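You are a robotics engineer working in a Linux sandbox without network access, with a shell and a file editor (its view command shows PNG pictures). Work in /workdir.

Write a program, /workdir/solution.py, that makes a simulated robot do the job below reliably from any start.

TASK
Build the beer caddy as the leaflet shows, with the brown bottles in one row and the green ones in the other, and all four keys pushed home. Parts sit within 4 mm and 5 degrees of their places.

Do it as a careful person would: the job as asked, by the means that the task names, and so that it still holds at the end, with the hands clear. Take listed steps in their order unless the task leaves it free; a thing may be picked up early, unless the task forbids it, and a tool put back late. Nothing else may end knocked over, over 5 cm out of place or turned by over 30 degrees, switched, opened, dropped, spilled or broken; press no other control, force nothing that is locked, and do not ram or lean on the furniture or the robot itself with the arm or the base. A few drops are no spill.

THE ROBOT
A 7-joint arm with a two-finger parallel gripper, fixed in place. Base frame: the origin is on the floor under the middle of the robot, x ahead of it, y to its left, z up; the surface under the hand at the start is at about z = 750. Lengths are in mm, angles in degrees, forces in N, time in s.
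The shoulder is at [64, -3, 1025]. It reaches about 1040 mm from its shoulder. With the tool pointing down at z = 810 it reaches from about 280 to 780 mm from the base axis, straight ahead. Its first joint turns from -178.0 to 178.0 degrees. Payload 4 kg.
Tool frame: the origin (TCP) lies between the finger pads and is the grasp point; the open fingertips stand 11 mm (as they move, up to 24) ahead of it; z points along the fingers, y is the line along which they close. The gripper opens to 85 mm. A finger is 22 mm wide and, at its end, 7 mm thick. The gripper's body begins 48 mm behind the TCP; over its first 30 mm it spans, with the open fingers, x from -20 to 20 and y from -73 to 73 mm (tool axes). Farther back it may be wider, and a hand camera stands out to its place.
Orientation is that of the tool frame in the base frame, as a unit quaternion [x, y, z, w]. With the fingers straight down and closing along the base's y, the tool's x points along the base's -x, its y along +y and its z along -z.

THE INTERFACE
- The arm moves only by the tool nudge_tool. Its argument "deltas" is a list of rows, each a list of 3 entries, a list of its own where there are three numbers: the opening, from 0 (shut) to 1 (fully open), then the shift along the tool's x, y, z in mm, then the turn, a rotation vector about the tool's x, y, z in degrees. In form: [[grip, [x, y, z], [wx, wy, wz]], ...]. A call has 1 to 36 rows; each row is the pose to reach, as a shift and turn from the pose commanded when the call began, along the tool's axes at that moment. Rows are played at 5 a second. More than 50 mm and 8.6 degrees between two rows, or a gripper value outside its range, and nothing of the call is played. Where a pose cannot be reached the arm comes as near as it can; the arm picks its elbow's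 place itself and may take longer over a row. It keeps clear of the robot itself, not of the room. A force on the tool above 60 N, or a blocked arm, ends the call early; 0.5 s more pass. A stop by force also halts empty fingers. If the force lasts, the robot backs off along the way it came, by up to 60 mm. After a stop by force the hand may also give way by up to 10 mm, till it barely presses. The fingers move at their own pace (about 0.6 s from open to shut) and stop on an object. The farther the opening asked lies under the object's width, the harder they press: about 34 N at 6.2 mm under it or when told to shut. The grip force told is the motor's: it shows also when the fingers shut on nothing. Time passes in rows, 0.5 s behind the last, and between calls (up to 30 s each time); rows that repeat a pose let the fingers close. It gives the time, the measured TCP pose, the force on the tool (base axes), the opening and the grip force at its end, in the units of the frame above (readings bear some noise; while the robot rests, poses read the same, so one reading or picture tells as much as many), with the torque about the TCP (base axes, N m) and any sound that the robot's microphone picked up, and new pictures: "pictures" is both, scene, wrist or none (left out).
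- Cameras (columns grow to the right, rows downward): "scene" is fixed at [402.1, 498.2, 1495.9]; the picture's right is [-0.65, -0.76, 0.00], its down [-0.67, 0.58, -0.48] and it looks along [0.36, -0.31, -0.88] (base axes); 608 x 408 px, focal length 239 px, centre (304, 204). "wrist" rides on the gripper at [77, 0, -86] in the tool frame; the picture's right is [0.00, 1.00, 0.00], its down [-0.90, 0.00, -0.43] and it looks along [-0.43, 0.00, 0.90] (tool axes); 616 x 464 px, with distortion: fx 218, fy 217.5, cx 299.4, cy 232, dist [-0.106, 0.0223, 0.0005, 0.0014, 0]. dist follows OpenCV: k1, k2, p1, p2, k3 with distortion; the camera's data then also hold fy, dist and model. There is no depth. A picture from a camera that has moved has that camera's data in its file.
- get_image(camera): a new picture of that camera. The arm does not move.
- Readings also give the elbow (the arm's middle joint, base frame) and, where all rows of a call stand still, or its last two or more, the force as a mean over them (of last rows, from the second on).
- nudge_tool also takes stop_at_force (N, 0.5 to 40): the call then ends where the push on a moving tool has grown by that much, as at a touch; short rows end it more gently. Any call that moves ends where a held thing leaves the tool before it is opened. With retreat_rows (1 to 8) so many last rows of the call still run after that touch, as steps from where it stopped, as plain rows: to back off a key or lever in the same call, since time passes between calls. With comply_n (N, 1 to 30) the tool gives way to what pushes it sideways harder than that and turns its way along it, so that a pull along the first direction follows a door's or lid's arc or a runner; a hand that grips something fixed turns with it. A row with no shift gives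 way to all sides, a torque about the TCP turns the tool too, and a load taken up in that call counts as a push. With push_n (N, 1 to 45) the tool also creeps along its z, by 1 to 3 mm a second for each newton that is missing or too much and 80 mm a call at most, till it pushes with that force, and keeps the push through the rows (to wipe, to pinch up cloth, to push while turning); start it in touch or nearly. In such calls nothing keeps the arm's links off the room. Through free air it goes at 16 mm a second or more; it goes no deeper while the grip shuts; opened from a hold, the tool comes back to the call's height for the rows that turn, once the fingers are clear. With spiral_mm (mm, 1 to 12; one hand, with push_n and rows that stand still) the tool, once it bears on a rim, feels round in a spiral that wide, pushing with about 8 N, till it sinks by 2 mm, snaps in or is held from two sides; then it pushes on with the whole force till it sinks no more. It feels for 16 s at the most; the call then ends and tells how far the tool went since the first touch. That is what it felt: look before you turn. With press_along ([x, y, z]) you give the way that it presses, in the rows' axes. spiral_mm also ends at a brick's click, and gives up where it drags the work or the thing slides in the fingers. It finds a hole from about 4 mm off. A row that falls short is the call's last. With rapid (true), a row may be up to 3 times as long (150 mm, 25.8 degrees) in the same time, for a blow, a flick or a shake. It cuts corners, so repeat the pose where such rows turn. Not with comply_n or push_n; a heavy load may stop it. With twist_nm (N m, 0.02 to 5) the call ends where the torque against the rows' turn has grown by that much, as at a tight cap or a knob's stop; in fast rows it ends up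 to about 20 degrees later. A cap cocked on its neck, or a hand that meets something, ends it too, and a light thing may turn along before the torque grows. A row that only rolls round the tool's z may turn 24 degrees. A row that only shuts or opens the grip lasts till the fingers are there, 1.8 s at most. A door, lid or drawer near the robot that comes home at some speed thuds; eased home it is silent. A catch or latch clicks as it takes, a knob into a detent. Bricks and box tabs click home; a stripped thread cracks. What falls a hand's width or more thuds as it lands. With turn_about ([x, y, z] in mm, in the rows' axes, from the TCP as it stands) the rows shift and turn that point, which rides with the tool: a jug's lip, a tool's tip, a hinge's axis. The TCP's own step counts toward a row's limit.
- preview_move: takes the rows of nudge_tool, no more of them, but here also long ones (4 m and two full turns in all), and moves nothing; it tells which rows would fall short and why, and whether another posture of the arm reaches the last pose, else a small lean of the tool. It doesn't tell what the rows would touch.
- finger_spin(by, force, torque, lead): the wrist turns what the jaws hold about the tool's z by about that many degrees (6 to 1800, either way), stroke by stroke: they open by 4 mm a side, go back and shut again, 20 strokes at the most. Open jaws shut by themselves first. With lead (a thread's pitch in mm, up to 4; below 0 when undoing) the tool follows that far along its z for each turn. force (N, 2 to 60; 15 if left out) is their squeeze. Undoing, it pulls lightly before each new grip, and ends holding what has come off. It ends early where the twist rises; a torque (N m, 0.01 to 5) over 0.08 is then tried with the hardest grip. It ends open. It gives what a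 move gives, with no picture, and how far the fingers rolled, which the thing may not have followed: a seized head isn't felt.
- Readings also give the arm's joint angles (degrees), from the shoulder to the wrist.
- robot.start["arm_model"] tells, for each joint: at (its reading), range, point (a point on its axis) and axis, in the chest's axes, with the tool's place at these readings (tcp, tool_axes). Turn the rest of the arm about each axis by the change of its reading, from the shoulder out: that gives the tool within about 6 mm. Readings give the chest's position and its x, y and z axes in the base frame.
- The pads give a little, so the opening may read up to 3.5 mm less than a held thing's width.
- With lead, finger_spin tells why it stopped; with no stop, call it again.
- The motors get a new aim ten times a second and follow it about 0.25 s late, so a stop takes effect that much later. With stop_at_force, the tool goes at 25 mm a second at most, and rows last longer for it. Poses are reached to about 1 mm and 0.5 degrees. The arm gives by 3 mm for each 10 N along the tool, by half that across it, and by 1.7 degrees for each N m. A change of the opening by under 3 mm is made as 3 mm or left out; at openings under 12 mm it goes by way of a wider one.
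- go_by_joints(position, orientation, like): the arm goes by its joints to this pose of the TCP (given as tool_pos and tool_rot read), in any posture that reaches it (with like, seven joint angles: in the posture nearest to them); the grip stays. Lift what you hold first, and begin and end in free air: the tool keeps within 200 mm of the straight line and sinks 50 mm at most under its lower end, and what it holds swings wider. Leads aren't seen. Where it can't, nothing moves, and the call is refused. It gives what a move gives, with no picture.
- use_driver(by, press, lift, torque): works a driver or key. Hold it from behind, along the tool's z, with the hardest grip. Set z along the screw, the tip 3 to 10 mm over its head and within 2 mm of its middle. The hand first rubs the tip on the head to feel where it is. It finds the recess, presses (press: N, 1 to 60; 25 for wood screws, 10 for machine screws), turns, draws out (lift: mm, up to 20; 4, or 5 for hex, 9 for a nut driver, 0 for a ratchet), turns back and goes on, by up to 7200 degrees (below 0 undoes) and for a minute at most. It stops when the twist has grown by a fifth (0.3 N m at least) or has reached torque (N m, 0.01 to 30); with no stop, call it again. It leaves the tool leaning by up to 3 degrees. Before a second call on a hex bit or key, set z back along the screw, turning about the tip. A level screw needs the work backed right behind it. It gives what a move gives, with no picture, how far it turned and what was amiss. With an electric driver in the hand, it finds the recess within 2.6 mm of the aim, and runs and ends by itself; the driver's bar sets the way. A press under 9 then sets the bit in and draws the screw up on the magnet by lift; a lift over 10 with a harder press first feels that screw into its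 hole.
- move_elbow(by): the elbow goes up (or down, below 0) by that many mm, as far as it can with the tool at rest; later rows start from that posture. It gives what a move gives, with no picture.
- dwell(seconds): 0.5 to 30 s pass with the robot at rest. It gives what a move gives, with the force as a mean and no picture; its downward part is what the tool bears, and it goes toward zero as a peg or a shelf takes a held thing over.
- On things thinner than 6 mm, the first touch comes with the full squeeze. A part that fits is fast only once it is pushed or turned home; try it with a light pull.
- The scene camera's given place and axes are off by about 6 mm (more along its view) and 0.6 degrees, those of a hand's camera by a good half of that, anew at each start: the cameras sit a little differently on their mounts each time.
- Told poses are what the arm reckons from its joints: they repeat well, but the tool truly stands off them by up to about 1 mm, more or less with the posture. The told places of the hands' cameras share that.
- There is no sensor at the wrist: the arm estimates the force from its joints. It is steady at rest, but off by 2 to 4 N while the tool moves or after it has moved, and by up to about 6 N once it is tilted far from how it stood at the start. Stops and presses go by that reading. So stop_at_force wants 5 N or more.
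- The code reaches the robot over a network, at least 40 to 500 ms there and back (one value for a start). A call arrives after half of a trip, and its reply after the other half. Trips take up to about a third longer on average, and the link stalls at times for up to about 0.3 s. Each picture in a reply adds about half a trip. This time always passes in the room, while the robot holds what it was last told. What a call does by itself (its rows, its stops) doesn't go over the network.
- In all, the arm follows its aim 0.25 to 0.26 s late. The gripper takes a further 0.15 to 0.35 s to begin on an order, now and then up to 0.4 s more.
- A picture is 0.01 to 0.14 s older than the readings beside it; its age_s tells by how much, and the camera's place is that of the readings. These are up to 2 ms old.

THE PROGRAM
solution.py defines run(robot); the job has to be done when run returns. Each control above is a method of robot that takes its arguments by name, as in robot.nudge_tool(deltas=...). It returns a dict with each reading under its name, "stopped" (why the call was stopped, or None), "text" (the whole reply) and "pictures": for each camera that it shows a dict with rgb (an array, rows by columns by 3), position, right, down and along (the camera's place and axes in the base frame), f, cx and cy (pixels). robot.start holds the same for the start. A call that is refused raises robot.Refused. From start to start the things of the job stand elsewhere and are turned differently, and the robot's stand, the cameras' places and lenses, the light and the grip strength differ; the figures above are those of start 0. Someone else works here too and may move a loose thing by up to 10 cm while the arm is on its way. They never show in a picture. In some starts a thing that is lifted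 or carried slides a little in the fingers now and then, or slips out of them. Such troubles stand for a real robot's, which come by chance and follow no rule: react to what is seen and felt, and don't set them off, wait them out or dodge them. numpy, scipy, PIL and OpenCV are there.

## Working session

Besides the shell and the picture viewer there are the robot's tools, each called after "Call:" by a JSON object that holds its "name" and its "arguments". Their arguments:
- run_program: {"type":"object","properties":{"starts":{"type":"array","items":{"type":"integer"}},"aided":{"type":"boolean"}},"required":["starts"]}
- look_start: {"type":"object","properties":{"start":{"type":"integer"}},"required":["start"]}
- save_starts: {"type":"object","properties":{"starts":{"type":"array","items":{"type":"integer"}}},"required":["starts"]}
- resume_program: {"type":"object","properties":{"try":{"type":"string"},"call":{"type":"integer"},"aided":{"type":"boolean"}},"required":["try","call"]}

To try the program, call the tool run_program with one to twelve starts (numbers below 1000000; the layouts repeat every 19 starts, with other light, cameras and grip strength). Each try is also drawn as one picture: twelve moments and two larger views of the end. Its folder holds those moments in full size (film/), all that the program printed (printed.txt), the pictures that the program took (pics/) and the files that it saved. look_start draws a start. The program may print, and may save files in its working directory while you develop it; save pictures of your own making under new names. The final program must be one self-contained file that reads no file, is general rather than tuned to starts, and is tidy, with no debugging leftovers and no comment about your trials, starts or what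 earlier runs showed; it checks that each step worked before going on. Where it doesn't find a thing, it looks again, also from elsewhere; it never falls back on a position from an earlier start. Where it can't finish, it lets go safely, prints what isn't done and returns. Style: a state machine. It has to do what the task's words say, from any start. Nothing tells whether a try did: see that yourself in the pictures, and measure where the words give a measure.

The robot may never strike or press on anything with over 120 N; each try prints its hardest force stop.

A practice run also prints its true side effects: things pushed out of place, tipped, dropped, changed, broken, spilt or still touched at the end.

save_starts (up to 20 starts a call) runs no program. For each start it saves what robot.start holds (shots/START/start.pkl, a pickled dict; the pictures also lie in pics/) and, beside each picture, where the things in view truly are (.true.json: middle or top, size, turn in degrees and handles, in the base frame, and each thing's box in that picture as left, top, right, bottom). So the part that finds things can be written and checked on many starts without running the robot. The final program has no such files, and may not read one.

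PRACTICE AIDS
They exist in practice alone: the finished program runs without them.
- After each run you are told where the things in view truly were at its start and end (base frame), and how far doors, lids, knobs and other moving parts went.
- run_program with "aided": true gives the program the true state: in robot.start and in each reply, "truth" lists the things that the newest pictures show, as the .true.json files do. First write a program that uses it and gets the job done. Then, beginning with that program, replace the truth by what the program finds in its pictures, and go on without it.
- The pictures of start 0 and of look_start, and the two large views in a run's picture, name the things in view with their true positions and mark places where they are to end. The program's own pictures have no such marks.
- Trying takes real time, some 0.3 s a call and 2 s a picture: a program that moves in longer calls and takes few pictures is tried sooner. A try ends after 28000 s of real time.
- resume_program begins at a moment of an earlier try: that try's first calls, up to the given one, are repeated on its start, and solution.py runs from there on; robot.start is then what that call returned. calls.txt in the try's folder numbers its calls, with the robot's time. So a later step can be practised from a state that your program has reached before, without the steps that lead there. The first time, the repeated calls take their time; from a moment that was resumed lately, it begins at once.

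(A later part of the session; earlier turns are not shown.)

```bash
cd /workdir && sed -n 1,330p src/e_find.py
```

```text
# ---------------------------------------------------------------- finding things

class Chart:
    """Level maps of the table's surroundings, as a set of views shows them."""

    def __init__(self, views, low=(190, -750), high=(1050, 750), cell=3.0):
        self.views, self.low, self.cell = views, np.array(low, float), cell
        self.grid = np.stack(np.meshgrid(np.arange(low[0], high[0], cell), np.arange(low[1], high[1], cell)), -1)
        self.maps = {}

    def level(self, colour, z):
        if (colour, z) not in self.maps:
            points = np.dstack([self.grid, np.full(self.grid.shape[:2], z)])
            self.maps[colour, z] = evidence(self.views, colour, points, 0.04 * len(self.views)).astype(np.float32)
        return self.maps[colour, z]

    def match(self, pattern, yaw=0.0):
        """The pattern's score at each cell. A pattern lists (colour, height, weight, points in x and y)."""
        score = 0.0
        for colour, z, weight, points in pattern:
            cells = np.round(points[:, :2] @ turn(z=yaw)[:2, :2].T / self.cell).astype(int)
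            half = np.abs(cells).max()
            kernel = np.zeros((2 * half + 1, 2 * half + 1), np.float32)
            np.add.at(kernel, (cells[:, 1] + half, cells[:, 0] + half), weight / len(cells))
            score = score + cv2.filter2D(self.level(colour, z), -1, kernel, borderType=cv2.BORDER_CONSTANT)
        return score

    def peaks(self, pattern, yaws=(0.0,), count=1, apart=40.0):
        """The best places of a pattern: (score, x, y, yaw)."""
        scores = np.array([self.match(pattern, yaw) for yaw in yaws])
        best, found = scores.max(0), []
        for _ in range(count):
            row, column = np.unravel_index(best.argmax(), best.shape)
            found.append((best[row, column], *self.grid[row, column], yaws[scores[:, row, column].argmax()]))
            best[norm(self.grid - self.grid[row, column]) < apart] = -9
        return found


def outline_pattern(colour, placed, z, base, rim=12.0):
    """The cut through some shapes at a height has the colour, and a rim round it hasn't."""
    points = box(np.arange(-200, 201, 3), np.arange(-200, 201, 3), [z])
    distance = np.min([shape.distance(carry(inv(T), points)) for shape, T in placed], 0)
    return [(colour, base + z, 1.0, points[distance < 0.1]),
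            (colour, base + z, -1.0, points[(distance > 3) & (distance < 3 + rim)])]


def carry_all(poses, points):
    return points @ poses[:, :3, :3].transpose(0, 2, 1) + poses[:, None, :3, 3]


class Block:
    """A box of one material. Its spots lie all over it, each with its share of a face along that face's normal."""

    def __init__(self, colour, worth, centre, size, count):
        self.colour, self.centre, self.half = colour, np.array(centre, float), np.array(size) / 2
        steps = (np.arange(count) + 0.5) / count - 0.5
        spots = np.vstack([np.roll(box((-0.5, 0.5), steps, steps), axis, 1) for axis in range(3)])
        self.spots, self.areas = self.centre + spots * size, worth * np.trunc(2 * spots) * np.prod(size) / size / count ** 2

    def hides(self, points, sights):
        """For each line of sight, which of the points lie behind the box."""
        ends = [(self.centre + side * self.half - points) / (sights[:, None] + 1e-9) for side in (1, -1)]
        return np.maximum(np.minimum(*ends).max(2), 0) < np.maximum(*ends).min(2)


KEY_HEAD = np.array([0.0, 0.0, 33.0])
KEY_BLOCKS = Block("orange", 1.0, KEY_HEAD, (14, 22, 22), 4), Block("shank", 0.6, (0, 0, 11.5), (13, 9, 21.5), 3)


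def key_likeness(views, poses):
    """The area of a key's outline that has its colours, less the area that hasn't, in units of its head."""
    total, weight = 0.0, 0.1
    for view in views:
        sight = view.eye - carry(poses[0], KEY_HEAD)
        sights = sight / norm(sight) @ poses[:, :3, :3]
        shown = sample(view.unmasked, view.pixels(carry(poses[0], KEY_BLOCKS[0].spots))).mean() ** 2
        for block, other in (KEY_BLOCKS, KEY_BLOCKS[::-1]) if shown > 0.1 else ():
            pixels = view.pixels(carry_all(poses, block.spots))
            agreement = (2 * view.tint(block.colour, pixels) - 1) * sample(view.unmasked, pixels)
            areas = np.maximum(sights @ block.areas.T, 0) * ~other.hides(block.spots, sights)
            total = total + shown * np.sum(agreement * areas, 1) / 550
        weight += shown
    return total / weight + np.zeros(len(poses))


def panel_likeness(views, kind, poses):
    """The area of a panel's outline that has its colour, less the area that hasn't, in units of its face."""
    (colour, points), = kind.marks
    size, placed, total = kind.shape.high - kind.shape.low, carry_all(poses, points), 0.0
    for view in views:
        sights, shown = view.eye - placed.mean(1), view.sees(placed.reshape(-1, 3), view.hiding).reshape(len(poses), -1)
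        facing = np.abs(sights[:, None] @ poses[:, :3, :3])[:, 0] @ (size.min() / size) / norm(sights)
        total = total + facing * np.mean((1.5 * view.tint(colour, view.pixels(placed)) - 0.5) * shown, 1)
    return total / len(views) - np.maximum(TABLE - placed[..., 2], 0).mean(1) / 20


def likeness(views, kind, poses):
    """For each pose of a part, how well its marks show their colours (up to 1)."""
    poses = np.asarray(poses).reshape(-1, 4, 4)
    if kind not in BOTTLES:
        return key_likeness(views, poses) if kind is key_kind else panel_likeness(views, kind, poses)
    total = 0.0
    for colour, points in kind.marks:
        total = total + evidence(views, colour, carry_all(poses, points)).mean(1) * len(points)
    return total / sum(len(points) for _, points in kind.marks)


def poses_from(values):
    poses = np.tile(np.eye(4), (len(values), 1, 1))
    poses[:, :3, :3], poses[:, :3, 3] = Rotation.from_rotvec(values[:, 3:], degrees=True).as_matrix(), values[:, :3]
    return poses


def settle(views, kind, pose, leeway, tries=150):
    """Varies a pose along and about the base axes till the part's colours agree best."""
    pivot = shift(*carry(pose, KEY_HEAD if kind is key_kind else kind.shape.centre))
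    chance = np.random.default_rng(0)
    mean, spread = np.zeros(6), np.array(leeway, float)
    for _ in range(5):
        values = mean + spread * chance.standard_normal((tries, 6))
        best = values[np.argsort(-likeness(views, kind, pivot @ poses_from(values) @ inv(pivot) @ pose))[:tries // 12]]
        mean, spread = best.mean(0), np.minimum(1.2 * best.std(0), spread)
    pose = pivot @ screw(mean) @ inv(pivot) @ pose
    return likeness(views, kind, pose)[0], pose


def fit_pose(views, placed, pose, leeway, others=(), reaches=(5, 3, 2, 2)):
    """Fits a rigid group of shapes by its edges, shifting and turning it along and about the base axes."""
    pivot = shift(*carry(pose @ placed[0][1], placed[0][0].centre))
    free = np.flatnonzero(leeway)

    def moved(values):
        full = np.zeros(6)
        full[free] = values
        return pivot @ screw(full) @ inv(pivot) @ pose

    fit = fit_edges(views, lambda values, _: [(shape, moved(values) @ T) for shape, T in placed],
                    np.array(leeway, float)[free], reaches, others, group=len(placed))
    fit.pose = moved(fit.values)
    return fit


def level_leeway(mm, degrees):
    return mm, mm, 0, 0, 0, degrees


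def alone(shape):
    return [(shape, np.eye(4))]


def calibrate(views, floor, reaches, others=()):
    """Finds the correction of the camera's place together with the floor's pose. Returns that pose."""
    def moved(values):
        return floor @ flat(values[6], values[7], 0, values[8])

    fit = fit_edges(views, lambda values, _: [(FLOOR, moved(values))], (5, 5, 5, 0.6, 0.6, 0.6, 5, 5, 4), reaches, others,
                    mount=lambda values: screw(values[:6]), start=np.r_[unscrew(views[0].camera.mount), 0, 0, 0])
    return moved(fit.values) if fit.share > 0.3 else None


def spot_floor(chart):
    score, x, y, yaw = chart.peaks(outline_pattern("wood", alone(FLOOR), 25, TABLE), np.arange(0, 180, 4))[0]
    return flat(x, y, TABLE, yaw) if score > 0.4 else None


def find_rack(chart):
    panels = [(kind.shape, T) for kind, T in RACK_SLOTS]
    pale = [(kind.shape, T) for kind, T in RACK_SLOTS if kind is not side_kind]
    base = TABLE + BOARD
    pattern = outline_pattern("bright", pale[:3], 50, base, 20) + outline_pattern("bright", pale[3:], 200, base, 30)
    pattern.append(("table", base, -1.0, box((-150, -135, 135, 150), np.arange(-190, 20, 10), [0])))
    pattern.append(("table", base, 1.0, box((-175, 175), np.arange(-190, 60, 10), [0])))
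    score, x, y, yaw = chart.peaks(pattern, np.arange(-45, 46, 3))[0]
    fit = max((fit_pose(chart.views, panels + alone(RACK), flat(x, y, base, yaw) @ shift(y=across), level_leeway(5, 3), (),
                        (6, 4, 3, 2)) for across in (0, 5, -5, 10, -10)), key=lambda fit: fit.merit)
    return fit.pose if score > 0.7 and fit.share > 0.35 else None


def find_tray(chart):
    base = TABLE + BOARD
    xs, ys = np.arange(-150, 151, 10), np.arange(-70, 181, 10)
    pattern = outline_pattern("wood", alone(Shape(TRAY.solids[1:5])), 23, base) + [
        ("table", base, -1.0, np.vstack([box(xs, (-72, 182), [0]), box((-150, 150), ys, [0])])),
        ("table", base, 1.0, np.vstack([box(xs, (-90, 200), [0]), box((-168, 168), ys, [0])]))]
    score, x, y, yaw = chart.peaks(pattern, np.arange(-45, 46, 3))[0]
    fit = max((fit_pose(chart.views, alone(TRAY), flat(x + dx, y + dy, base, yaw), level_leeway(4, 3), (), (4, 3, 2, 2))
               for dx, dy in ((0, 0), (5, 0), (-5, 0), (0, 5), (0, -5))), key=lambda fit: fit.merit)
    return fit.pose if score > 0.5 and fit.share > 0.3 else None


def find_leaflet(chart):
    def band(z, xs):
        return box(xs, [LEAFLET_SLOPE * z], [0])

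    wide = np.arange(-200, 201, 10)
    pattern = [("white", TABLE + 12, 1.0, band(12, wide)), ("white", TABLE, -1.0, box(wide, (-8, -16), [0])),
               ("white", TABLE + 220, 0.5, band(220, wide)), ("white", TABLE + 120, 1.0, band(120, (-202, -190, 190, 202))),
               ("white", TABLE + 120, -1.0, band(120, (-230, -220, 220, 230)))]
    score, x, y, yaw = chart.peaks(pattern, np.arange(-140, -39, 2))[0]
    return flat(x, y, TABLE, yaw) if score > 1.0 else None


def find_table(chart):
    """The room over the table's top."""
    green = cv2.morphologyEx((chart.level("table", TABLE) > 0.6).astype(np.uint8), cv2.MORPH_OPEN, np.ones((7, 7)))
    outline = cv2.approxPolyDP(cv2.convexHull(cv2.findNonZero(green)), 1.0, True)[:, 0] * chart.cell + chart.low
    return Shape([np.array([(x, y, z) for x, y in outline for z in (0, 2 * TABLE)])])


def lying(kind, centre, yaw, roll=0.0):
    """A bottle or key on its side, with its head or neck along yaw."""
    return shift(*centre) @ turn(z=yaw) @ turn(y=90) @ turn(z=roll) @ shift(*-kind.shape.centre)


def refit_bottle(views, kind, pose, others=()):
    if tilt_of(pose) < 45:
        return fit_pose(views, alone(BOTTLE), pose, (4, 4, 0, 0, 0, 0), others, (4, 3, 2, 2))
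    return fit_pose(views, alone(BOTTLE), pose, (5, 5, 4, 4, 4, 4), others, (6, 4, 3, 2))


def find_bottles(chart, world, kind, count):
    """Poses of up to `count` loose bottles of a kind, standing or lying."""
    (glass, _), (cap, _) = kind.marks
    views, starts = chart.views, []
    standing = [(cap, TABLE + 195, 1.0, circle(7, 0)), (cap, TABLE + 195, -0.7, circle(24, 0)),
                (glass, TABLE + 150, 0.7, circle(6, 0)), (glass, TABLE + 70, 0.7, circle(15, 0))]
    for _, x, y, _ in chart.peaks(standing, count=count + 3):
        starts.append(settle(views, kind, shift(x, y, world.ground((x, y, 0))), (4, 4, 0, 0, 0, 0), tries=60)[1])
    on_its_side = outline_pattern(glass, [(BOTTLE, lying(kind, (0, 0, 0), 0))], 0, TABLE + 30)
    for _, x, y, yaw in chart.peaks(on_its_side, np.arange(0, 360, 10), 3, 70):
        starts.append(settle(views, kind, lying(kind, (x, y, world.ground((x, y, 0)) + 27.6), yaw), (3, 3, 3, 3, 3, 3))[1])
    offers = []
    for start in starts:
        fit = refit_bottle(views, kind, start)
        if world.table.distance(carry(fit.pose, [BOTTLE.centre]))[0] < 0:
            offers.append((np.sqrt(likeness(views, kind, fit.pose)[0]) * (min(fit.share, fit.count / 400) - 0.25), fit.pose))
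    found, axis = [], box([0], [0], np.arange(20, 181, 10))
    taken = [(t.shape, t.pose) for t in world.built()] + world.fixtures()
    for score, pose in sorted(offers, key=lambda offer: -offer[0]):
        free = all(shape.distance(carry(inv(T) @ pose, axis)).min() > 4 for shape, T in taken + found)
        if score > 0.11 and free and len(found) < count:
            found.append((BOTTLE, pose))
    return [pose for _, pose in found]


def fit_key(views, world, head):
    """Tries the ways a key can rest or lean near a point, and returns the best score and pose."""
    ground, offers = world.ground(head), []
    others = [(shape, T) for shape, T in world.bodies() if shape is not KEY]
    rests = [(np.eye(4), ground + 33, 180), (turn(y=90), ground + 7, 360), (turn(x=90), ground + 11, 360),
             (turn(x=180), ground + 11, 180)]
    if ground > TABLE and norm(carry(world.tray, SOCKETS)[:, :2] - head[:2]).min() < 12:
        rests[0] = np.eye(4), ground + SOCKET_TOP + 11, 180

    def offer(start, search, leeway, handicap):
        fit = fit_pose(views, alone(KEY), settle(views, key_kind, start, search)[1], leeway, others, (2, 1.5))
        gap = Space([(shape, T) for shape, T in others if shape is not TRAY or handicap]).clearance(carry(fit.pose, KEY.surface), 9)
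        handicap += 0.04 * max(0, -1 - gap, (gap - 2) * (handicap > 0)) + 0.1 * (fit.pose[2, 2] < -0.7)
        offers.append((0.7 * likeness(views, key_kind, fit.pose)[0] + 0.5 * fit.share - handicap, fit.pose))

    def orange_spot(heights):
        around, lump = box(np.arange(-14, 15, 2), np.arange(-14, 15, 2), heights), box((-6, 6), (-6, 6), (-6, 6))
        spots = around + (head[0], head[1], 0)
        return spots[(evidence(views, "orange", spots[:, None] + lump).mean(1) - 0.004 * norm(around[:, :2])).argmax()]

    for rest, z, period in rests:
        x, y, _ = orange_spot([z])
        tried = [flat(x + dx, y + dy, z, yaw) @ rest @ shift(*-KEY_HEAD)
                 for yaw in range(0, period, 15) for dx in (-2, 0, 2) for dy in (-2, 0, 2)]
        offer(tried[likeness(views, key_kind, tried).argmax()], level_leeway(1.5, 8), level_leeway(1.5, 6), 0.0)
    turns = poses_from(np.c_[np.zeros((1500, 3)), Rotation.random(1500, 0).as_rotvec(degrees=True)])
    tried = shift(*orange_spot(np.arange(TABLE + 7, ground + 40, 2))) @ turns @ shift(*-KEY_HEAD)
    leaning = [*tried[np.argsort(-likeness(views, key_kind, tried))[:5]]]
    for start in leaning + [pose for _, pose in sorted(offers, key=lambda offer: -offer[0])[:3]]:
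        offer(start, (2, 2, 3, 12, 12, 12), (1.5, 1.5, 1.5, 6, 6, 6), 0.07)
    return max(offers, key=lambda offer: offer[0])


def find_keys(chart, world, count, known):
    """Poses of up to `count` loose keys. The orange spots are looked at and, while keys are missing, the faint ones
    and the places where keys were."""
    offers = [(0.45, carry(pose, KEY_HEAD)) for pose in known]
    for z in TABLE + np.arange(8, 45, 9):
        pattern = [("orange", z, 1.0, circle(4, 0, 6)), ("orange", z, -1.0, circle(21, 0, 16))]
        offers += [(score, np.array([x, y, z])) for score, x, y, _ in chart.peaks(pattern, count=8, apart=18) if score > 0.35]
    found, tried = [], [carry(t.pose, KEY_HEAD) for t in world.built(key_kind)]
    for score, head in sorted(offers, key=lambda offer: -offer[0]):
        wanted = sum(merit > 1 for merit, _ in found) < count + (score > 0.55)
        if wanted and all(norm((head - other) * (1, 1, 0.4)) > 17 for other in tried):
            fit, pose = fit_key(chart.views, world, head)
            if score + fit > 0.7 and all(norm(carry(pose, KEY_HEAD) - other) > 12 for other in tried):
                found.append((score + fit - 0.25 * world.doubted(carry(pose, KEY.centre)), pose))
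            tried += [head, carry(pose, KEY_HEAD)]
    return [pose for _, pose in sorted(found, key=lambda offer: -offer[0])[:count]]


def refit(views, world, thing):
    """Fits a loose part near its last pose. The fit's `found` tells whether the part is there. A panel in the rack is
    seen edge on, which tells little of its place along the slot."""
    others = world.bodies([thing])
    resting = np.abs(thing.pose[2, :3]).max() > 0.999
    if thing.kind in BOTTLES:
        fit = refit_bottle(views, thing.kind, thing.pose, others)
    elif thing.kind is key_kind:
        leeway = level_leeway(2, 5) if resting else (1.5, 1.5, 1, 3, 3, 3)
        fit = fit_pose(views, alone(KEY), thing.pose, leeway, others, (4, 3, 2, 2))
    else:
        leeway = level_leeway(3, 1.5) if resting else (2, 2, 1, 1, 1, 1)
        fit = fit_pose(views, alone(thing.shape), thing.pose, leeway, others, (6, 4, 3, 2))
        if thing.kind in SLATS + (end_kind,) and thing in world.loose() and not thing.strayed:
            fit.pose = fit.pose @ shift(x=0.7 * (inv(fit.pose) @ thing.pose)[0, 3])
    fit.found = fit.share > (0.4 if thing.kind in BOTTLES else 0.5) and fit.count > 12
    return fit


class Sighting:
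    """The edges of a held part, just where a picture shows them, in the tool's frame.

    Later pictures tell how the part has moved about the spot where the pads bear on it. Of the six `values` of that
    move, the even ones are a slide and a swivel between the pads, and the odd ones the fingers' play.
    """

    def __init__(self, view, kind, held, width, others):
        shape, eye = BOTTLE_CLOSE_UP if kind in BOTTLES else kind.shape, carry(inv(view.tool), view.eye)
        pads = box(np.arange(-10.5, 11), (width / 2 - 0.5, 0.5 - width / 2), fingertip(width) - np.arange(0.5, 38))
        gaps = shape.distance(carry(inv(held), pads))
        self.pivot = shift(*pads[gaps < max(gaps.min(), -0.4) + 0.3].mean(0))
        self.looseness = 3 if kind in BOTTLES or width > 50 else 1
```

```bash
cd /workdir && sed -n 331,640p src/e_find.py; cat src/f_arm.py
```

```text
        self.values, self.downs = np.zeros(6), []
        self.note_down(view)

        points, ways = shape.edges(carry(inv(held), eye))
        points, ways = carry(held, points), ways @ held[:3, :3].T
        pixels = view.pixels(carry(view.tool, points))
        along = view.pixels(carry(view.tool, points + ways)) - pixels
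        level = np.abs(along[:, 0]) > np.abs(along[:, 1])
        kept = ~shape.hides(carry(inv(held), eye), carry(inv(held), points)) & ~fingers(width + 1).hides(eye, points)
        lengthwise = kept & ~level & view.frames(pixels) & view.past_palm(points)
        every = 1 + lengthwise.sum() // 70
        kept = kept & level | lengthwise & (np.cumsum(lengthwise) % every == 0)
        weights = shape.spacing * np.where(level, 5.5 / width, 0.085 * every * norm(along))
        self.points, ways, self.level, weights = points[kept], ways[kept], level[kept], weights[kept]

        shown = ~np.any([body.hides(carry(inv(T), view.eye), carry(inv(T) @ view.tool, self.points)) for body, T in others], 0)
        self.weights = weights * shown
        offset = self.locate(view, box(*[np.arange(-2, 2.1, 0.4)] * 2, np.arange(-1, 1.1, 0.2)),
                             lambda moves: 0.5 * norm(moves / (0.9, 0.9, 0.4)) ** 2)[0]
        self.play = self.pose(offset * (0, 1, 0, 1, 0, 1))
        points = carry(view.tool @ self.pose(offset), self.points)
        pixels, _, contrast = find_edges(view, points, ways @ view.tool[:3, :3].T, 1.5)
        shown &= view.frames(pixels) & view.past_palm(carry(inv(view.tool), points))
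        clear = shown & (contrast > 7)
        points[clear] = (view.eye + view.rays(pixels) * norm(points - view.eye)[:, None])[clear]
        self.points, self.weights = carry(inv(view.tool), points), weights * np.select([clear, shown], [1, 0.4], 0.7)

    def note_down(self, view):
        self.downs.append(np.arctan2(-view.tool[2, 0], -view.tool[2, 2]))

    def pose(self, values):
        return self.pivot @ screw(values) @ inv(self.pivot)

    def locate(self, view, moves, cost):
        """Breeds the likeliest values from a list of moves between the pads, each of which has its cost. Returns them
        with the share of the edges that the picture bears out."""
        def agreement(values, which=slice(None)):
            points = carry_all(self.pivot @ poses_from(values) @ inv(self.pivot), self.points[which])
            pixels = view.pixels(carry(view.tool, points))
            weights = self.weights[which] * (view.frames(pixels) & view.past_palm(points))
            return np.sum(weights * (view.on_edge(pixels, self.level[which]) - 0.45), 1), weights.sum(1)

        chance, jitter = np.random.default_rng(len(self.downs)), np.array([0.5, 0.7, 0.7, 0.2, 0.4, 0.3])
        first = np.zeros((len(moves), 6))
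        first[:, ::2] = moves
        values = first = first[np.argsort(cost(moves) - agreement(first, self.level)[0])[:400]]
        merits = np.full(len(values), -np.inf)
        for keep, scale in ((400, 1), (200, 0.5), (100, 0.4), (40, 0.3), (1, 0.15)):
            tried = chance.choice(first if scale >= 0.5 else values, 1200)
            tried[:, 1::2] = chance.choice(values[:20], 1200)[:, 1::2]
            tried += scale * jitter * chance.standard_normal(tried.shape)
            values = np.vstack([values, tried])
            merits = np.r_[merits, agreement(tried)[0] - cost(tried[:, ::2]) - 0.5 * norm((tried / jitter)[:, 1::2]) ** 2]
            best = np.argsort(-merits)[:keep]
            values, merits = values[best], merits[best]
        score, weight = agreement(values)
        return values[0], 0.45 + score[0] / (weight[0] + 1)

    def follow(self, view):
        """How the part has moved since the last look, whether that was a slide, and the share of its edges that the
        picture bears out. A slide goes downward, as that was at some time since the part was taken."""
        self.note_down(view)
        low, high = min(self.downs), max(self.downs)

        def cost(moves):
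            length, way, swivel = norm(moves[:, :2]), np.arctan2(*moves.T[:2]), moves[:, 2] / self.looseness
            aside = length * np.sin(np.minimum(np.abs(way - np.clip(way, low, high)), np.pi / 2))
            return 1.7 * np.log1p((length ** 2 + swivel ** 2) / 0.3) + 0.5 * (aside / (0.4 + 0.07 * length)) ** 2 + swivel ** 2 / 50

        length, way, swivel = box(np.arange(0, 26, 0.6), np.linspace(low, high, 1 + int((high - low) / 0.2)),
                                  np.arange(-8 * self.looseness, 8 * self.looseness, 0.4)).T
        before = self.values
        moves = np.vstack([np.c_[length * np.sin(way), length * np.cos(way), swivel], [before[::2]] * 30])
        self.values, share = self.locate(view, moves, lambda moves: np.minimum(cost(moves - before[::2]), cost(moves) + 2))
        slid = norm((self.values - before)[::2]) > 1.2
        if not slid:
            self.values[::2] = before[::2]
        return self.pose(self.values) @ inv(self.pose(before)), slid, share


def fit_with_caddy(views, world, thing, place, leeway, starts=((0, 0, 0, 0, 0, 0),), pushes=(), sways=()):
    """Fits six values of a part, whose pose is place(values, view, caddy, sway), together with the caddy's pose, the
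    handle's sway and the lean of each end. Of several starts for the part, and for how far the caddy or the
    handle was pushed along its length, the one that the pictures bear out best wins."""
    built = [t for t in world.built() if t is not thing and t.kind not in BOTTLES]
    ends, others = world.built(end_kind), world.bodies(built + [thing])

    def caddy(values):
        return levelled(world.floor.pose) @ flat(*values[6:10]), world.sway + values[10]

    def layout(values, view):
        pose, sway = caddy(values)
        leans = {end: turn(x=lean) for end, lean in zip(ends, values[11:])}
        return [(thing.shape, place(values[:6], view, pose, sway))] + [
            (t.shape, pose @ swayed(t.seat, sway) @ leans.get(t, np.eye(4))) for t in built]

    def fit_from(part, push=0, sway=0):
        start = np.r_[part, push, 0, 0, 0, sway, np.zeros(len(ends))]
        fit = fit_edges(views, lambda values, view: layout(values + start, view),
                        np.r_[leeway, 3, 3, 0.5, 1.5, 2, [0.3] * len(ends)], (6, 4, 3, 2, 2), others)
        fit.values = fit.values + start
        fit.caddy, fit.sway = caddy(fit.values)
        fit.merit -= (5 + norm(start)) * start.any()
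        return fit

    fits = [fit_from(start) for start in starts] + [fit_from(starts[0], push) for push in pushes]
    if any(t.kind is handle_kind for t in built):
        fits += [fit_from(starts[0], 0, sway) for sway in sways]
    return max(fits, key=lambda fit: fit.merit)


def fit_hold(view, world, thing, held, leeway, pushes=()):
    """Fits a part's pose in the hand, close to where it is thought to be."""
    fit = fit_with_caddy([view], world, thing, lambda values, *_: view.tool @ screw(values) @ held,
                         leeway * np.array([1.5, 0.3, 1.2, 0.2, 0.6, 0.3]), pushes=pushes, sways=(3, -3, *pushes))
    fit.held = screw(fit.values[:6]) @ held
    return fit


def fit_swing(view, world, thing, held, hinge):
    """Searches widely for the pose of a panel in the hand. An end hangs nearly upright, and may have slid down."""
    def fit_from(start):
        def placed(values):
            return hinge @ screw(values) @ inv(hinge) @ start

        fit = fit_edges([view], lambda values, _: [(thing.shape, view.tool @ placed(values))], (3, 0.7, 3, 1, 3, 1),
                        (4, 3, 2, 2), others)
        fit.held = placed(fit.values)
        fit.merit -= (tilt_of(view.tool @ fit.held) / 8) ** 2 if hanging else 2 * apart(thing.shape, fit.held, held)
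        return fit

    others, hanging = world.bodies([thing]), thing.kind is end_kind
    moves = box([0], [0], range(-180, 180, 3)) if hanging else box(range(-15, 16, 5), range(-15, 16, 5), range(-12, 13, 4))
    starts = [hinge @ shift(x, 0, z) @ turn(y=swivel) @ inv(hinge) @ held for x, z, swivel in moves]
    if hanging:
        slides = box([0], (-5, 0, 5), range(-20, 1, 5))
        starts = [T @ shift(*slide) for T in starts if tilt_of(view.tool @ T) < 45 for slide in slides]
    return max(map(fit_from, starts), key=lambda fit: fit.merit)


def fit_seat(views, world, thing, along):
    """Fits how far a part is off its seat, in the caddy's axes; it may have stopped short on its way along a direction.
    The fit's `error` is that as a share of what the task allows."""
    def place(values, _, caddy, sway):
        seat = swayed(thing.seat, world.sway if thing.kind is handle_kind else sway)
        pivot = shift(*carry(seat, thing.shape.centre))
        return caddy @ pivot @ screw(values) @ inv(pivot) @ seat

    shortfalls = (0, 3, -3, 6, -6, 10, -10) if thing.kind is handle_kind else (0, 4, 8, 14, 22, 30)
    starts = [np.r_[-short * along, 0, 0, 0] for short in shortfalls]
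    starts += [np.array([0, -12.5 * side, -2.5, 27 * side, 0, 0]) for side in (1, -1) if thing.kind is long_kind]
    fit = fit_with_caddy(views, world, thing, place, (2, 2, 2, 1.5, 1.5, 1.5), starts, sways=(3, -3, 6, -6, 9, -9))
    fit.pose = place(fit.values[:6], None, fit.caddy, fit.sway)
    fit.error = max(norm(fit.values[:3]) / 4, norm(fit.values[3:6]) / 5)
    if thing.kind is handle_kind:
        fit.error = max(norm(fit.values[1:3]) / 4, norm(fit.values[3:6]) / 3)
    return fit


def locate_caddy(chart, world):
    """Finds what is built so far, where it was or elsewhere."""
    placed = [(t.shape, swayed(t.seat, world.sway)) for t in world.built() if t.kind not in BOTTLES]
    others, before = world.bodies(world.things), levelled(world.floor.pose)
    pattern = outline_pattern("wood", alone(FLOOR), 25, TABLE) if len(placed) < 5 else []
    for z in (100, 200) if len(placed) > 1 else ():
        pattern += outline_pattern("bright", [(END, t.seat) for t in world.built(end_kind)], z, TABLE, 25)
    spots = chart.peaks(pattern, np.arange(0, 360 if len(placed) == 2 else 180, 4), 3)
    starts = [before] + [flat(x, y, TABLE, yaw + spin) for _, x, y, yaw in spots for spin in (0, 180)]
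    fits = [fit_pose(chart.views, placed, T, level_leeway(4, 3), others, (8, 6, 4, 3, 2)) for T in starts
            if len(placed) == 1 or abs(wrap(yaw_of(T) - yaw_of(before))) < 90]
    best = max(fits, key=lambda fit: fit.share)
    if best.share > 0.3:
        world.set_caddy(min((best.pose @ spin for spin in floor_kind.symmetries),
                            key=lambda T: abs(wrap(yaw_of(T) - yaw_of(before)))))
    return best.share > 0.3


def refit_board(views, world, shape, pose):
    """The pose of the rack or the tray, which may have been pushed a little."""
    others = [body for body in world.bodies() if body[0] is not shape]
    fits = [fit_pose(views, alone(shape), pose @ shift(x, y), level_leeway(3, 1.5), others, (4, 3, 2))
            for x, y in ((0, 0), (0, 7), (0, -7), (0, 14), (0, -14), (10, 0), (-10, 0))]
    best = max(fits, key=lambda fit: fit.merit)
    return best.pose if best.share > 0.4 else pose


def fit_panel(views, world, thing, poses):
    """The best fit of a panel or the handle from some poses. Its `score` also asks that it rests on something, and
    lies in nothing."""
    others, fits = world.bodies([thing]), []
    space = Space(others)
    for pose in poses:
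        fit = fit_pose(views, alone(thing.shape), pose, [5] * 6, others)
        gap = space.clearance(carry(fit.pose, thing.shape.surface), 20)
        core = carry(fit.pose, thing.kind.marks[0][1])
        sunk = np.any([shape.distance(carry(back, core)) < -1 for shape, back in space.bodies], 0).mean()
        fit.score = (fit.share - 0.4) * np.sqrt(fit.count / max(fit.share, 0.01)) / 10 - 0.02 * max(0, abs(gap) - 2) - 3 * sunk
        fits.append(fit)
    return max(fits, key=lambda fit: fit.score)


def colour_views(views, world, thing):
    """The views without the room round the table, and without what might be taken for a panel."""
    colours = thing.kind.marks[0][0], "pale" * (thing.kind is end_kind)
    alike = [t for t in world.things if t.kind in BOTTLES + (floor_kind,) or t.kind.marks[0][0] in colours]
    masked = [(t.shape, t.pose) for t in alike if t is not thing] + [(LEAFLET, world.leaflet)] * (world.leaflet is not None)
    top = world.table.corners * (1, 1, 0) + TABLE * UP
    return [view.ignoring(masked, [(t.shape, t.pose) for t in world.things if t not in alike], top) for view in views]


def panel_starts(views, world, thing):
    """Some poses in which a panel's outline has its colour: near its last pose, and where most of that colour is."""
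    kind, views, chance = thing.kind, colour_views(views, world, thing), np.random.default_rng(len(views))
    chart, peaks, spots = Chart(views, thing.middle[:2] - 350, thing.middle[:2] + 350, 5.0), [], []
    for z in TABLE + np.arange(10, 100, 20):
        pattern = [(kind.marks[0][0], z, 1.0, np.vstack([circle(8, 0), circle(20, 0)]))]
        peaks += [(score, np.array([x, y, z])) for score, x, y, _ in chart.peaks(pattern, count=4, apart=80)]
    for _, spot in sorted(peaks, key=lambda peak: -peak[0]):
        if len(spots) < 3 and world.table.distance(spot[None])[0] < 0 and all(norm(spot - other) > 70 for other in spots):
            spots.append(spot)

    centred, count = shift(*-kind.shape.centre), 1500
    groups = [(thing.middle, thing.pose @ inv(centred) @ poses_from(chance.normal(0, (20, 25, 8, 25, 3, 6), (count, 6))))]
    for spot in spots:
        places = spot + chance.normal(0, (0.2, 0.2, 0.1), (count, 3)) * kind.shape.radius
        groups.append((spot, poses_from(np.c_[places, Rotation.random(count, 0).as_rotvec(degrees=True)])))
    offers, starts = [], []
    for spot, middles in groups:
        near, tried = [view for view in views if view.frames(view.pixels(spot))], middles @ centred
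        for pose in tried[np.argsort(-likeness(near, kind, tried))[:3]] if near else ():
            offers.append(settle(near, kind, settle(near, kind, pose, [10] * 6, 100)[1], [4] * 6, 100)[1])
    for pose in sorted(offers, key=lambda pose: -likeness(views, kind, pose)[0]):
        if len(starts) < 5 and all(apart(kind.shape, pose, other) > 8 for other in starts):
            starts.append(pose)
    return starts


def groped(views, world, thing, pose):
    """Climbs from a rough pose of a panel to one that the pictures bear out better, by wide fits from all round it."""
    chance, middle, others = np.random.default_rng(0), shift(*thing.shape.centre), world.bodies([thing])
    for _ in range(3):
        around = pose @ middle @ poses_from(chance.normal(0, (10, 10, 10, 6, 6, 6), (10, 6))) @ inv(middle)
        fits = [fit_pose(views, alone(thing.shape), T, [12] * 6, others, (14, 10, 7, 5, 3, 2)) for T in [pose, *around]]
        pose = max(fits, key=lambda fit: fit.share).pose
    return pose


def find_panel(views, world, thing):
    """The best fit of a loose panel or of the handle, wherever it has come to lie."""
    def polished(fit):
        better = fit_panel(views, world, thing, [fit.pose @ change for change in changes])
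        return polished(better) if better.score > fit.score + 0.05 else better

    middle, top = shift(*thing.shape.centre), shift(z=thing.shape.high[2])
    rolls = [middle @ turn(x=roll) @ inv(middle) for roll in ((0, 45, 90, 135) if thing.kind is handle_kind else (0, 180))]
    changes = (rolls + [shift(x=side * x) for x in range(6, 43, 6) for side in (1, -1)] + [shift(z=8), shift(z=-8)]
               + [edge @ turn(x=lean) @ inv(edge) for edge in (np.eye(4), top) for lean in (8, -8, 16, -16)])
    best = polished(fit_panel(views, world, thing, [thing.pose]))
    if best.share < 0.78 or best.score < 1:
        rough = panel_starts(views, world, thing)
        starts = [best.pose] + [pose @ roll for pose in rough for roll in rolls]
        starts += [thing.pose @ shift(y=y) @ turn(x=lean) for y in range(-36, 37, 8) for lean in (0, 20, -20)]
        best = polished(fit_panel(views, world, thing, starts))
        for pose in rough[:3]:
            if thing.strayed and best.share < 0.6:
                best = polished(fit_panel(views, world, thing, [best.pose, groped(views, world, thing, pose)]))
    best.pose = max(best.pose, world.lowered(thing.shape, best.pose), key=lambda pose: pose[2, 3])
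    return best


def check_panels(views, world, handled):
    """Finds the rack, the tray and the loose panels anew. Returns the panels that may not be as they were, which
    goes for the part that was `handled` last."""
    rack, tray = refit_board(views, world, RACK, world.rack), refit_board(views, world, TRAY, world.tray)
    for thing in world.panels():
        if not thing.strayed:
            thing.pose = (tray @ inv(world.tray) if thing.kind is handle_kind else rack @ inv(world.rack)) @ thing.pose
    world.rack, world.tray = rack, tray
    strays = []
    for thing in sorted(world.panels(), key=lambda t: t is not handled):
        level = fit_pose(views, alone(thing.shape), thing.pose, level_leeway(2, 0.5), world.bodies([thing]), (3, 2, 2))
        free = fit_panel(views, world, thing, [thing.pose])
        if thing is handled or level.share < 0.52 or free.share > level.share + 0.08 and apart(thing.shape, free.pose, thing.pose) > 7:
            fit = find_panel(views, world, thing)
            if thing is handled or fit.score > 0.6:
                thing.pose, thing.strayed = fit.pose, True
                strays.append(thing)
    return strays


def take_stock(chart, world):
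    """Finds the loose bottles and keys anew. One that is where it was stays the same thing."""
    def enter(kind, poses):
        for pose in poses:
            thing = Thing(kind, pose)
            thing = next((t for t in before if t.kind is kind and norm(t.middle - thing.middle) < 5), thing)
            thing.pose = pose
            world.things.append(thing)

    before = world.small()
    world.things = [t for t in world.things if t not in before]
    for kind in BOTTLES:
        enter(kind, find_bottles(chart, world, kind, 3 - len(world.built(kind))))
    hiding = [(t.shape, t.pose) for t in world.things if t.kind in BOTTLES]
    hiding += [(LEAFLET, world.leaflet)] * (world.leaflet is not None)
    uncovered = Chart([view.ignoring(hiding) for view in chart.views])
    enter(key_kind, find_keys(uncovered, world, 4 - len(world.built(key_kind)), [t.pose for t in before if t.kind is key_kind]))


# ---------------------------------------------------------------- the arm

SHOULDER = np.array([60.0, 0.0, 1025.0])
UPPER_ARM, FOREARM, HAND_LENGTH = 420.8, 314.3, 309.5
ROLL_LIMIT = 168.0
FULL_OPENING = 85.0


def joint_angles(T):
    """The joint angles of the elbow-up arm at a tool pose, and the room that it has to its reach (about degrees)."""
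    wrist = T[:3, 3] - HAND_LENGTH * T[:3, 2] - SHOULDER
    reach = min((norm(wrist) - 242) / 2, (722 - norm(wrist)) / 2, (norm(wrist[:2]) - 150) / 2)
    span = np.clip(norm(wrist), 242, 722)
    bend = np.arccos((span ** 2 - UPPER_ARM ** 2 - FOREARM ** 2) / (2 * UPPER_ARM * FOREARM))
    lean = np.arccos(wrist[2] / norm(wrist)) - np.arcsin(FOREARM * np.sin(bend) / span)
    R = (turn(z=bearing(wrist)) @ turn(y=np.degrees(lean + bend)))[:3, :3].T @ T[:3, :3] * (-1, -1, 1)
    return np.degrees([np.arctan2(wrist[1], wrist[0]), lean, 0.0, bend, -np.arctan2(R[1, 2], R[0, 2]),
                       np.arccos(np.clip(R[2, 2], -1, 1)), -np.arctan2(R[2, 1], -R[2, 0])]), reach


def posture(T):
    """For the elbow-up arm at a tool pose: room to its limits (about degrees), the last joint's angle, the elbow."""
    (swing, lean, _, _, twist, nod, roll), reach = joint_angles(T)
    swing, lean = np.radians([swing, lean])
    elbow = SHOULDER + UPPER_ARM * np.array([np.sin(lean) * np.cos(swing), np.sin(lean) * np.sin(swing), np.cos(lean)])
    return min(reach, 140 - abs(twist), nod - 10, 114 - nod), roll, elbow


def reach_room(poses, roll=None):
    """The least room to the arm's limits along some poses. Given the last joint's angle now, the first pose is the
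    present one, and the way is only asked not to lead farther beyond a limit than that is."""
    least, allowance = 99.0, None
    for T in poses:
        room, angle, _ = posture(T)
        start = roll is not None and allowance is None
        roll = angle if roll is None else roll + wrap(angle - roll)
        rooms = np.array([room, ROLL_LIMIT - abs(roll)])
        if allowance is None:
            allowance = np.maximum(0.0, 6.0 - rooms) * start
        least = min(least, np.min(rooms + allowance))
        if least < 0:
            break
    return least


def blend(A, B, fractions, winding=0):
    """Poses between A and B. The turn about the upright takes `winding` extra rounds."""
    change = Rotation.from_matrix(B[:3, :3] @ A[:3, :3].T).as_quat()
    roll = wrap(2 * np.degrees(np.arctan2(change[2], change[3]))) + 360 * winding
    rest = unscrew(inv(turn(z=roll) @ A) @ B)[3:]
    poses = []
    for f in fractions:
        T = turn(z=roll * f) @ A @ turn(*rest * f)
        T[:3, 3] = A[:3, 3] + f * (B[:3, 3] - A[:3, 3])
        poses.append(T)
    return poses


def leg(A, B, step=40.0, winding=0, degrees=8.0):
    """Evenly spaced poses from A (left out) to B, no farther apart than a row may be."""
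    probe = blend(A, B, (0.0, 0.01), winding)
    angle = 100 * norm(unscrew(inv(probe[0]) @ probe[1])[3:])
    count = max(1, int(np.ceil(max(norm(B[:3, 3] - A[:3, 3]) / step, angle / degrees) - 1e-6)))
    return blend(A, B, np.arange(1, count + 1) / count, winding)


def chain(poses, step):
    return poses[:1] + [T for A, B in zip(poses, poses[1:]) for T in leg(A, B, step)]


class Arm:
    """Moves the tool to poses in the base frame, and keeps the newest readings.

    Rows count from the commanded pose, which the robot doesn't tell; `aim` is a running estimate of it.
    """

    def __init__(self, robot):
        self.robot, self.camera = robot, Camera()
        self.opening = FULL_OPENING
        self.read(robot.start)
        self.forget_aim()
        self.camera.place = inv(self.pose) @ self.view().told

    def read(self, reply):
        self.reply = reply
        self.pose = shift(*reply["tool_pos"])
        self.pose[:3, :3] = Rotation.from_quat(reply["tool_rot"]).as_matrix()
        self.force = np.array(reply["ft_force"], float)
        self.width = float(reply["gripper_width"])
        self.roll = float(reply["joint angles"][-1])

    def forget_aim(self):
        self.aim, self.doubt = self.pose.copy(), np.array([3.0, 0.4]) ** 2

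    def learn_aim(self):
        """Draws the estimate toward the measured pose; for a tool that touches nothing."""
        gain = self.doubt / (self.doubt + np.array([0.4, 0.08]) ** 2)
        self.aim = self.aim @ screw(np.repeat(gain, 3) * unscrew(inv(self.aim) @ self.pose))
        self.doubt = (1 - gain) * self.doubt + np.array([0.15, 0.02]) ** 2

    def play(self, poses, opening=None, free=False, **options):
        """Plays the poses as rows. Returns False if the arm was stopped or fell short."""
        if opening is not None:
            self.opening = float(np.clip(opening, 0, FULL_OPENING))
        for first in range(0, len(poses), 36):
            batch = poses[first:first + 36]
            rows = [unscrew(inv(self.aim) @ T) for T in batch]
            self.read(self.robot.nudge_tool(
                deltas=[[self.opening / FULL_OPENING, row[:3].tolist(), row[3:].tolist()] for row in rows],
                pictures="none", **options))
            self.fell_short = "out of reach" in self.reply["text"]
            if self.reply["stopped"] or self.fell_short:
                self.forget_aim()
                return False
            self.doubt[0] += self.doubt[1] * np.radians(norm(rows[-1][:3])) ** 2
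            self.aim = batch[-1].copy()
        if free:
            self.learn_aim()
        return True

    def move(self, *goals, step=40.0, **options):
        return self.play(chain([self.aim, *goals], step)[1:] + [goals[-1]], **options)

    def lift_elbow(self):
        """The elbow sinks sideways as the hand rolls; this brings it back up."""
        sag = posture(self.pose)[2][2] - self.reply["elbow"][2]
        if sag > 35:
            self.read(self.robot.move_elbow(by=float(sag)))
            self.doubt += np.array([0.7, 0.1]) ** 2
            self.learn_aim()

    def twisted(self):
        """Whether the upper arm is bent back over the first joint, or the wrist is flipped; both limit the reach."""
        angles = self.reply["joint angles"]
        return abs(wrap(angles[0] - joint_angles(self.pose)[0][0])) > 75 or angles[5] < 0

    def untwist(self, height):
        goal = hand_pose((*self.aim[:2, 3] * 480 / norm(self.aim[:2, 3]), height), bearing(self.aim[:3, 3]) - 90)
        self.read(self.robot.go_by_joints(position=goal[:3, 3].tolist(), like=joint_angles(goal)[0].tolist(),
                                          orientation=Rotation.from_matrix(goal[:3, :3]).as_quat().tolist()))
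        self.forget_aim()

    def give(self, force):
        """How far the arm gives way to a force."""
        along = self.pose[:3, 2]
        return 0.15 * (force + along * (along @ force))

    def grip(self, opening):
        self.play([self.aim], opening)
        self.doubt[0] += 1.0

    def view(self):
        return View(self.robot.get_image(camera="wrist")["pictures"]["wrist"], self.camera, self.pose.copy(), self.width)
```

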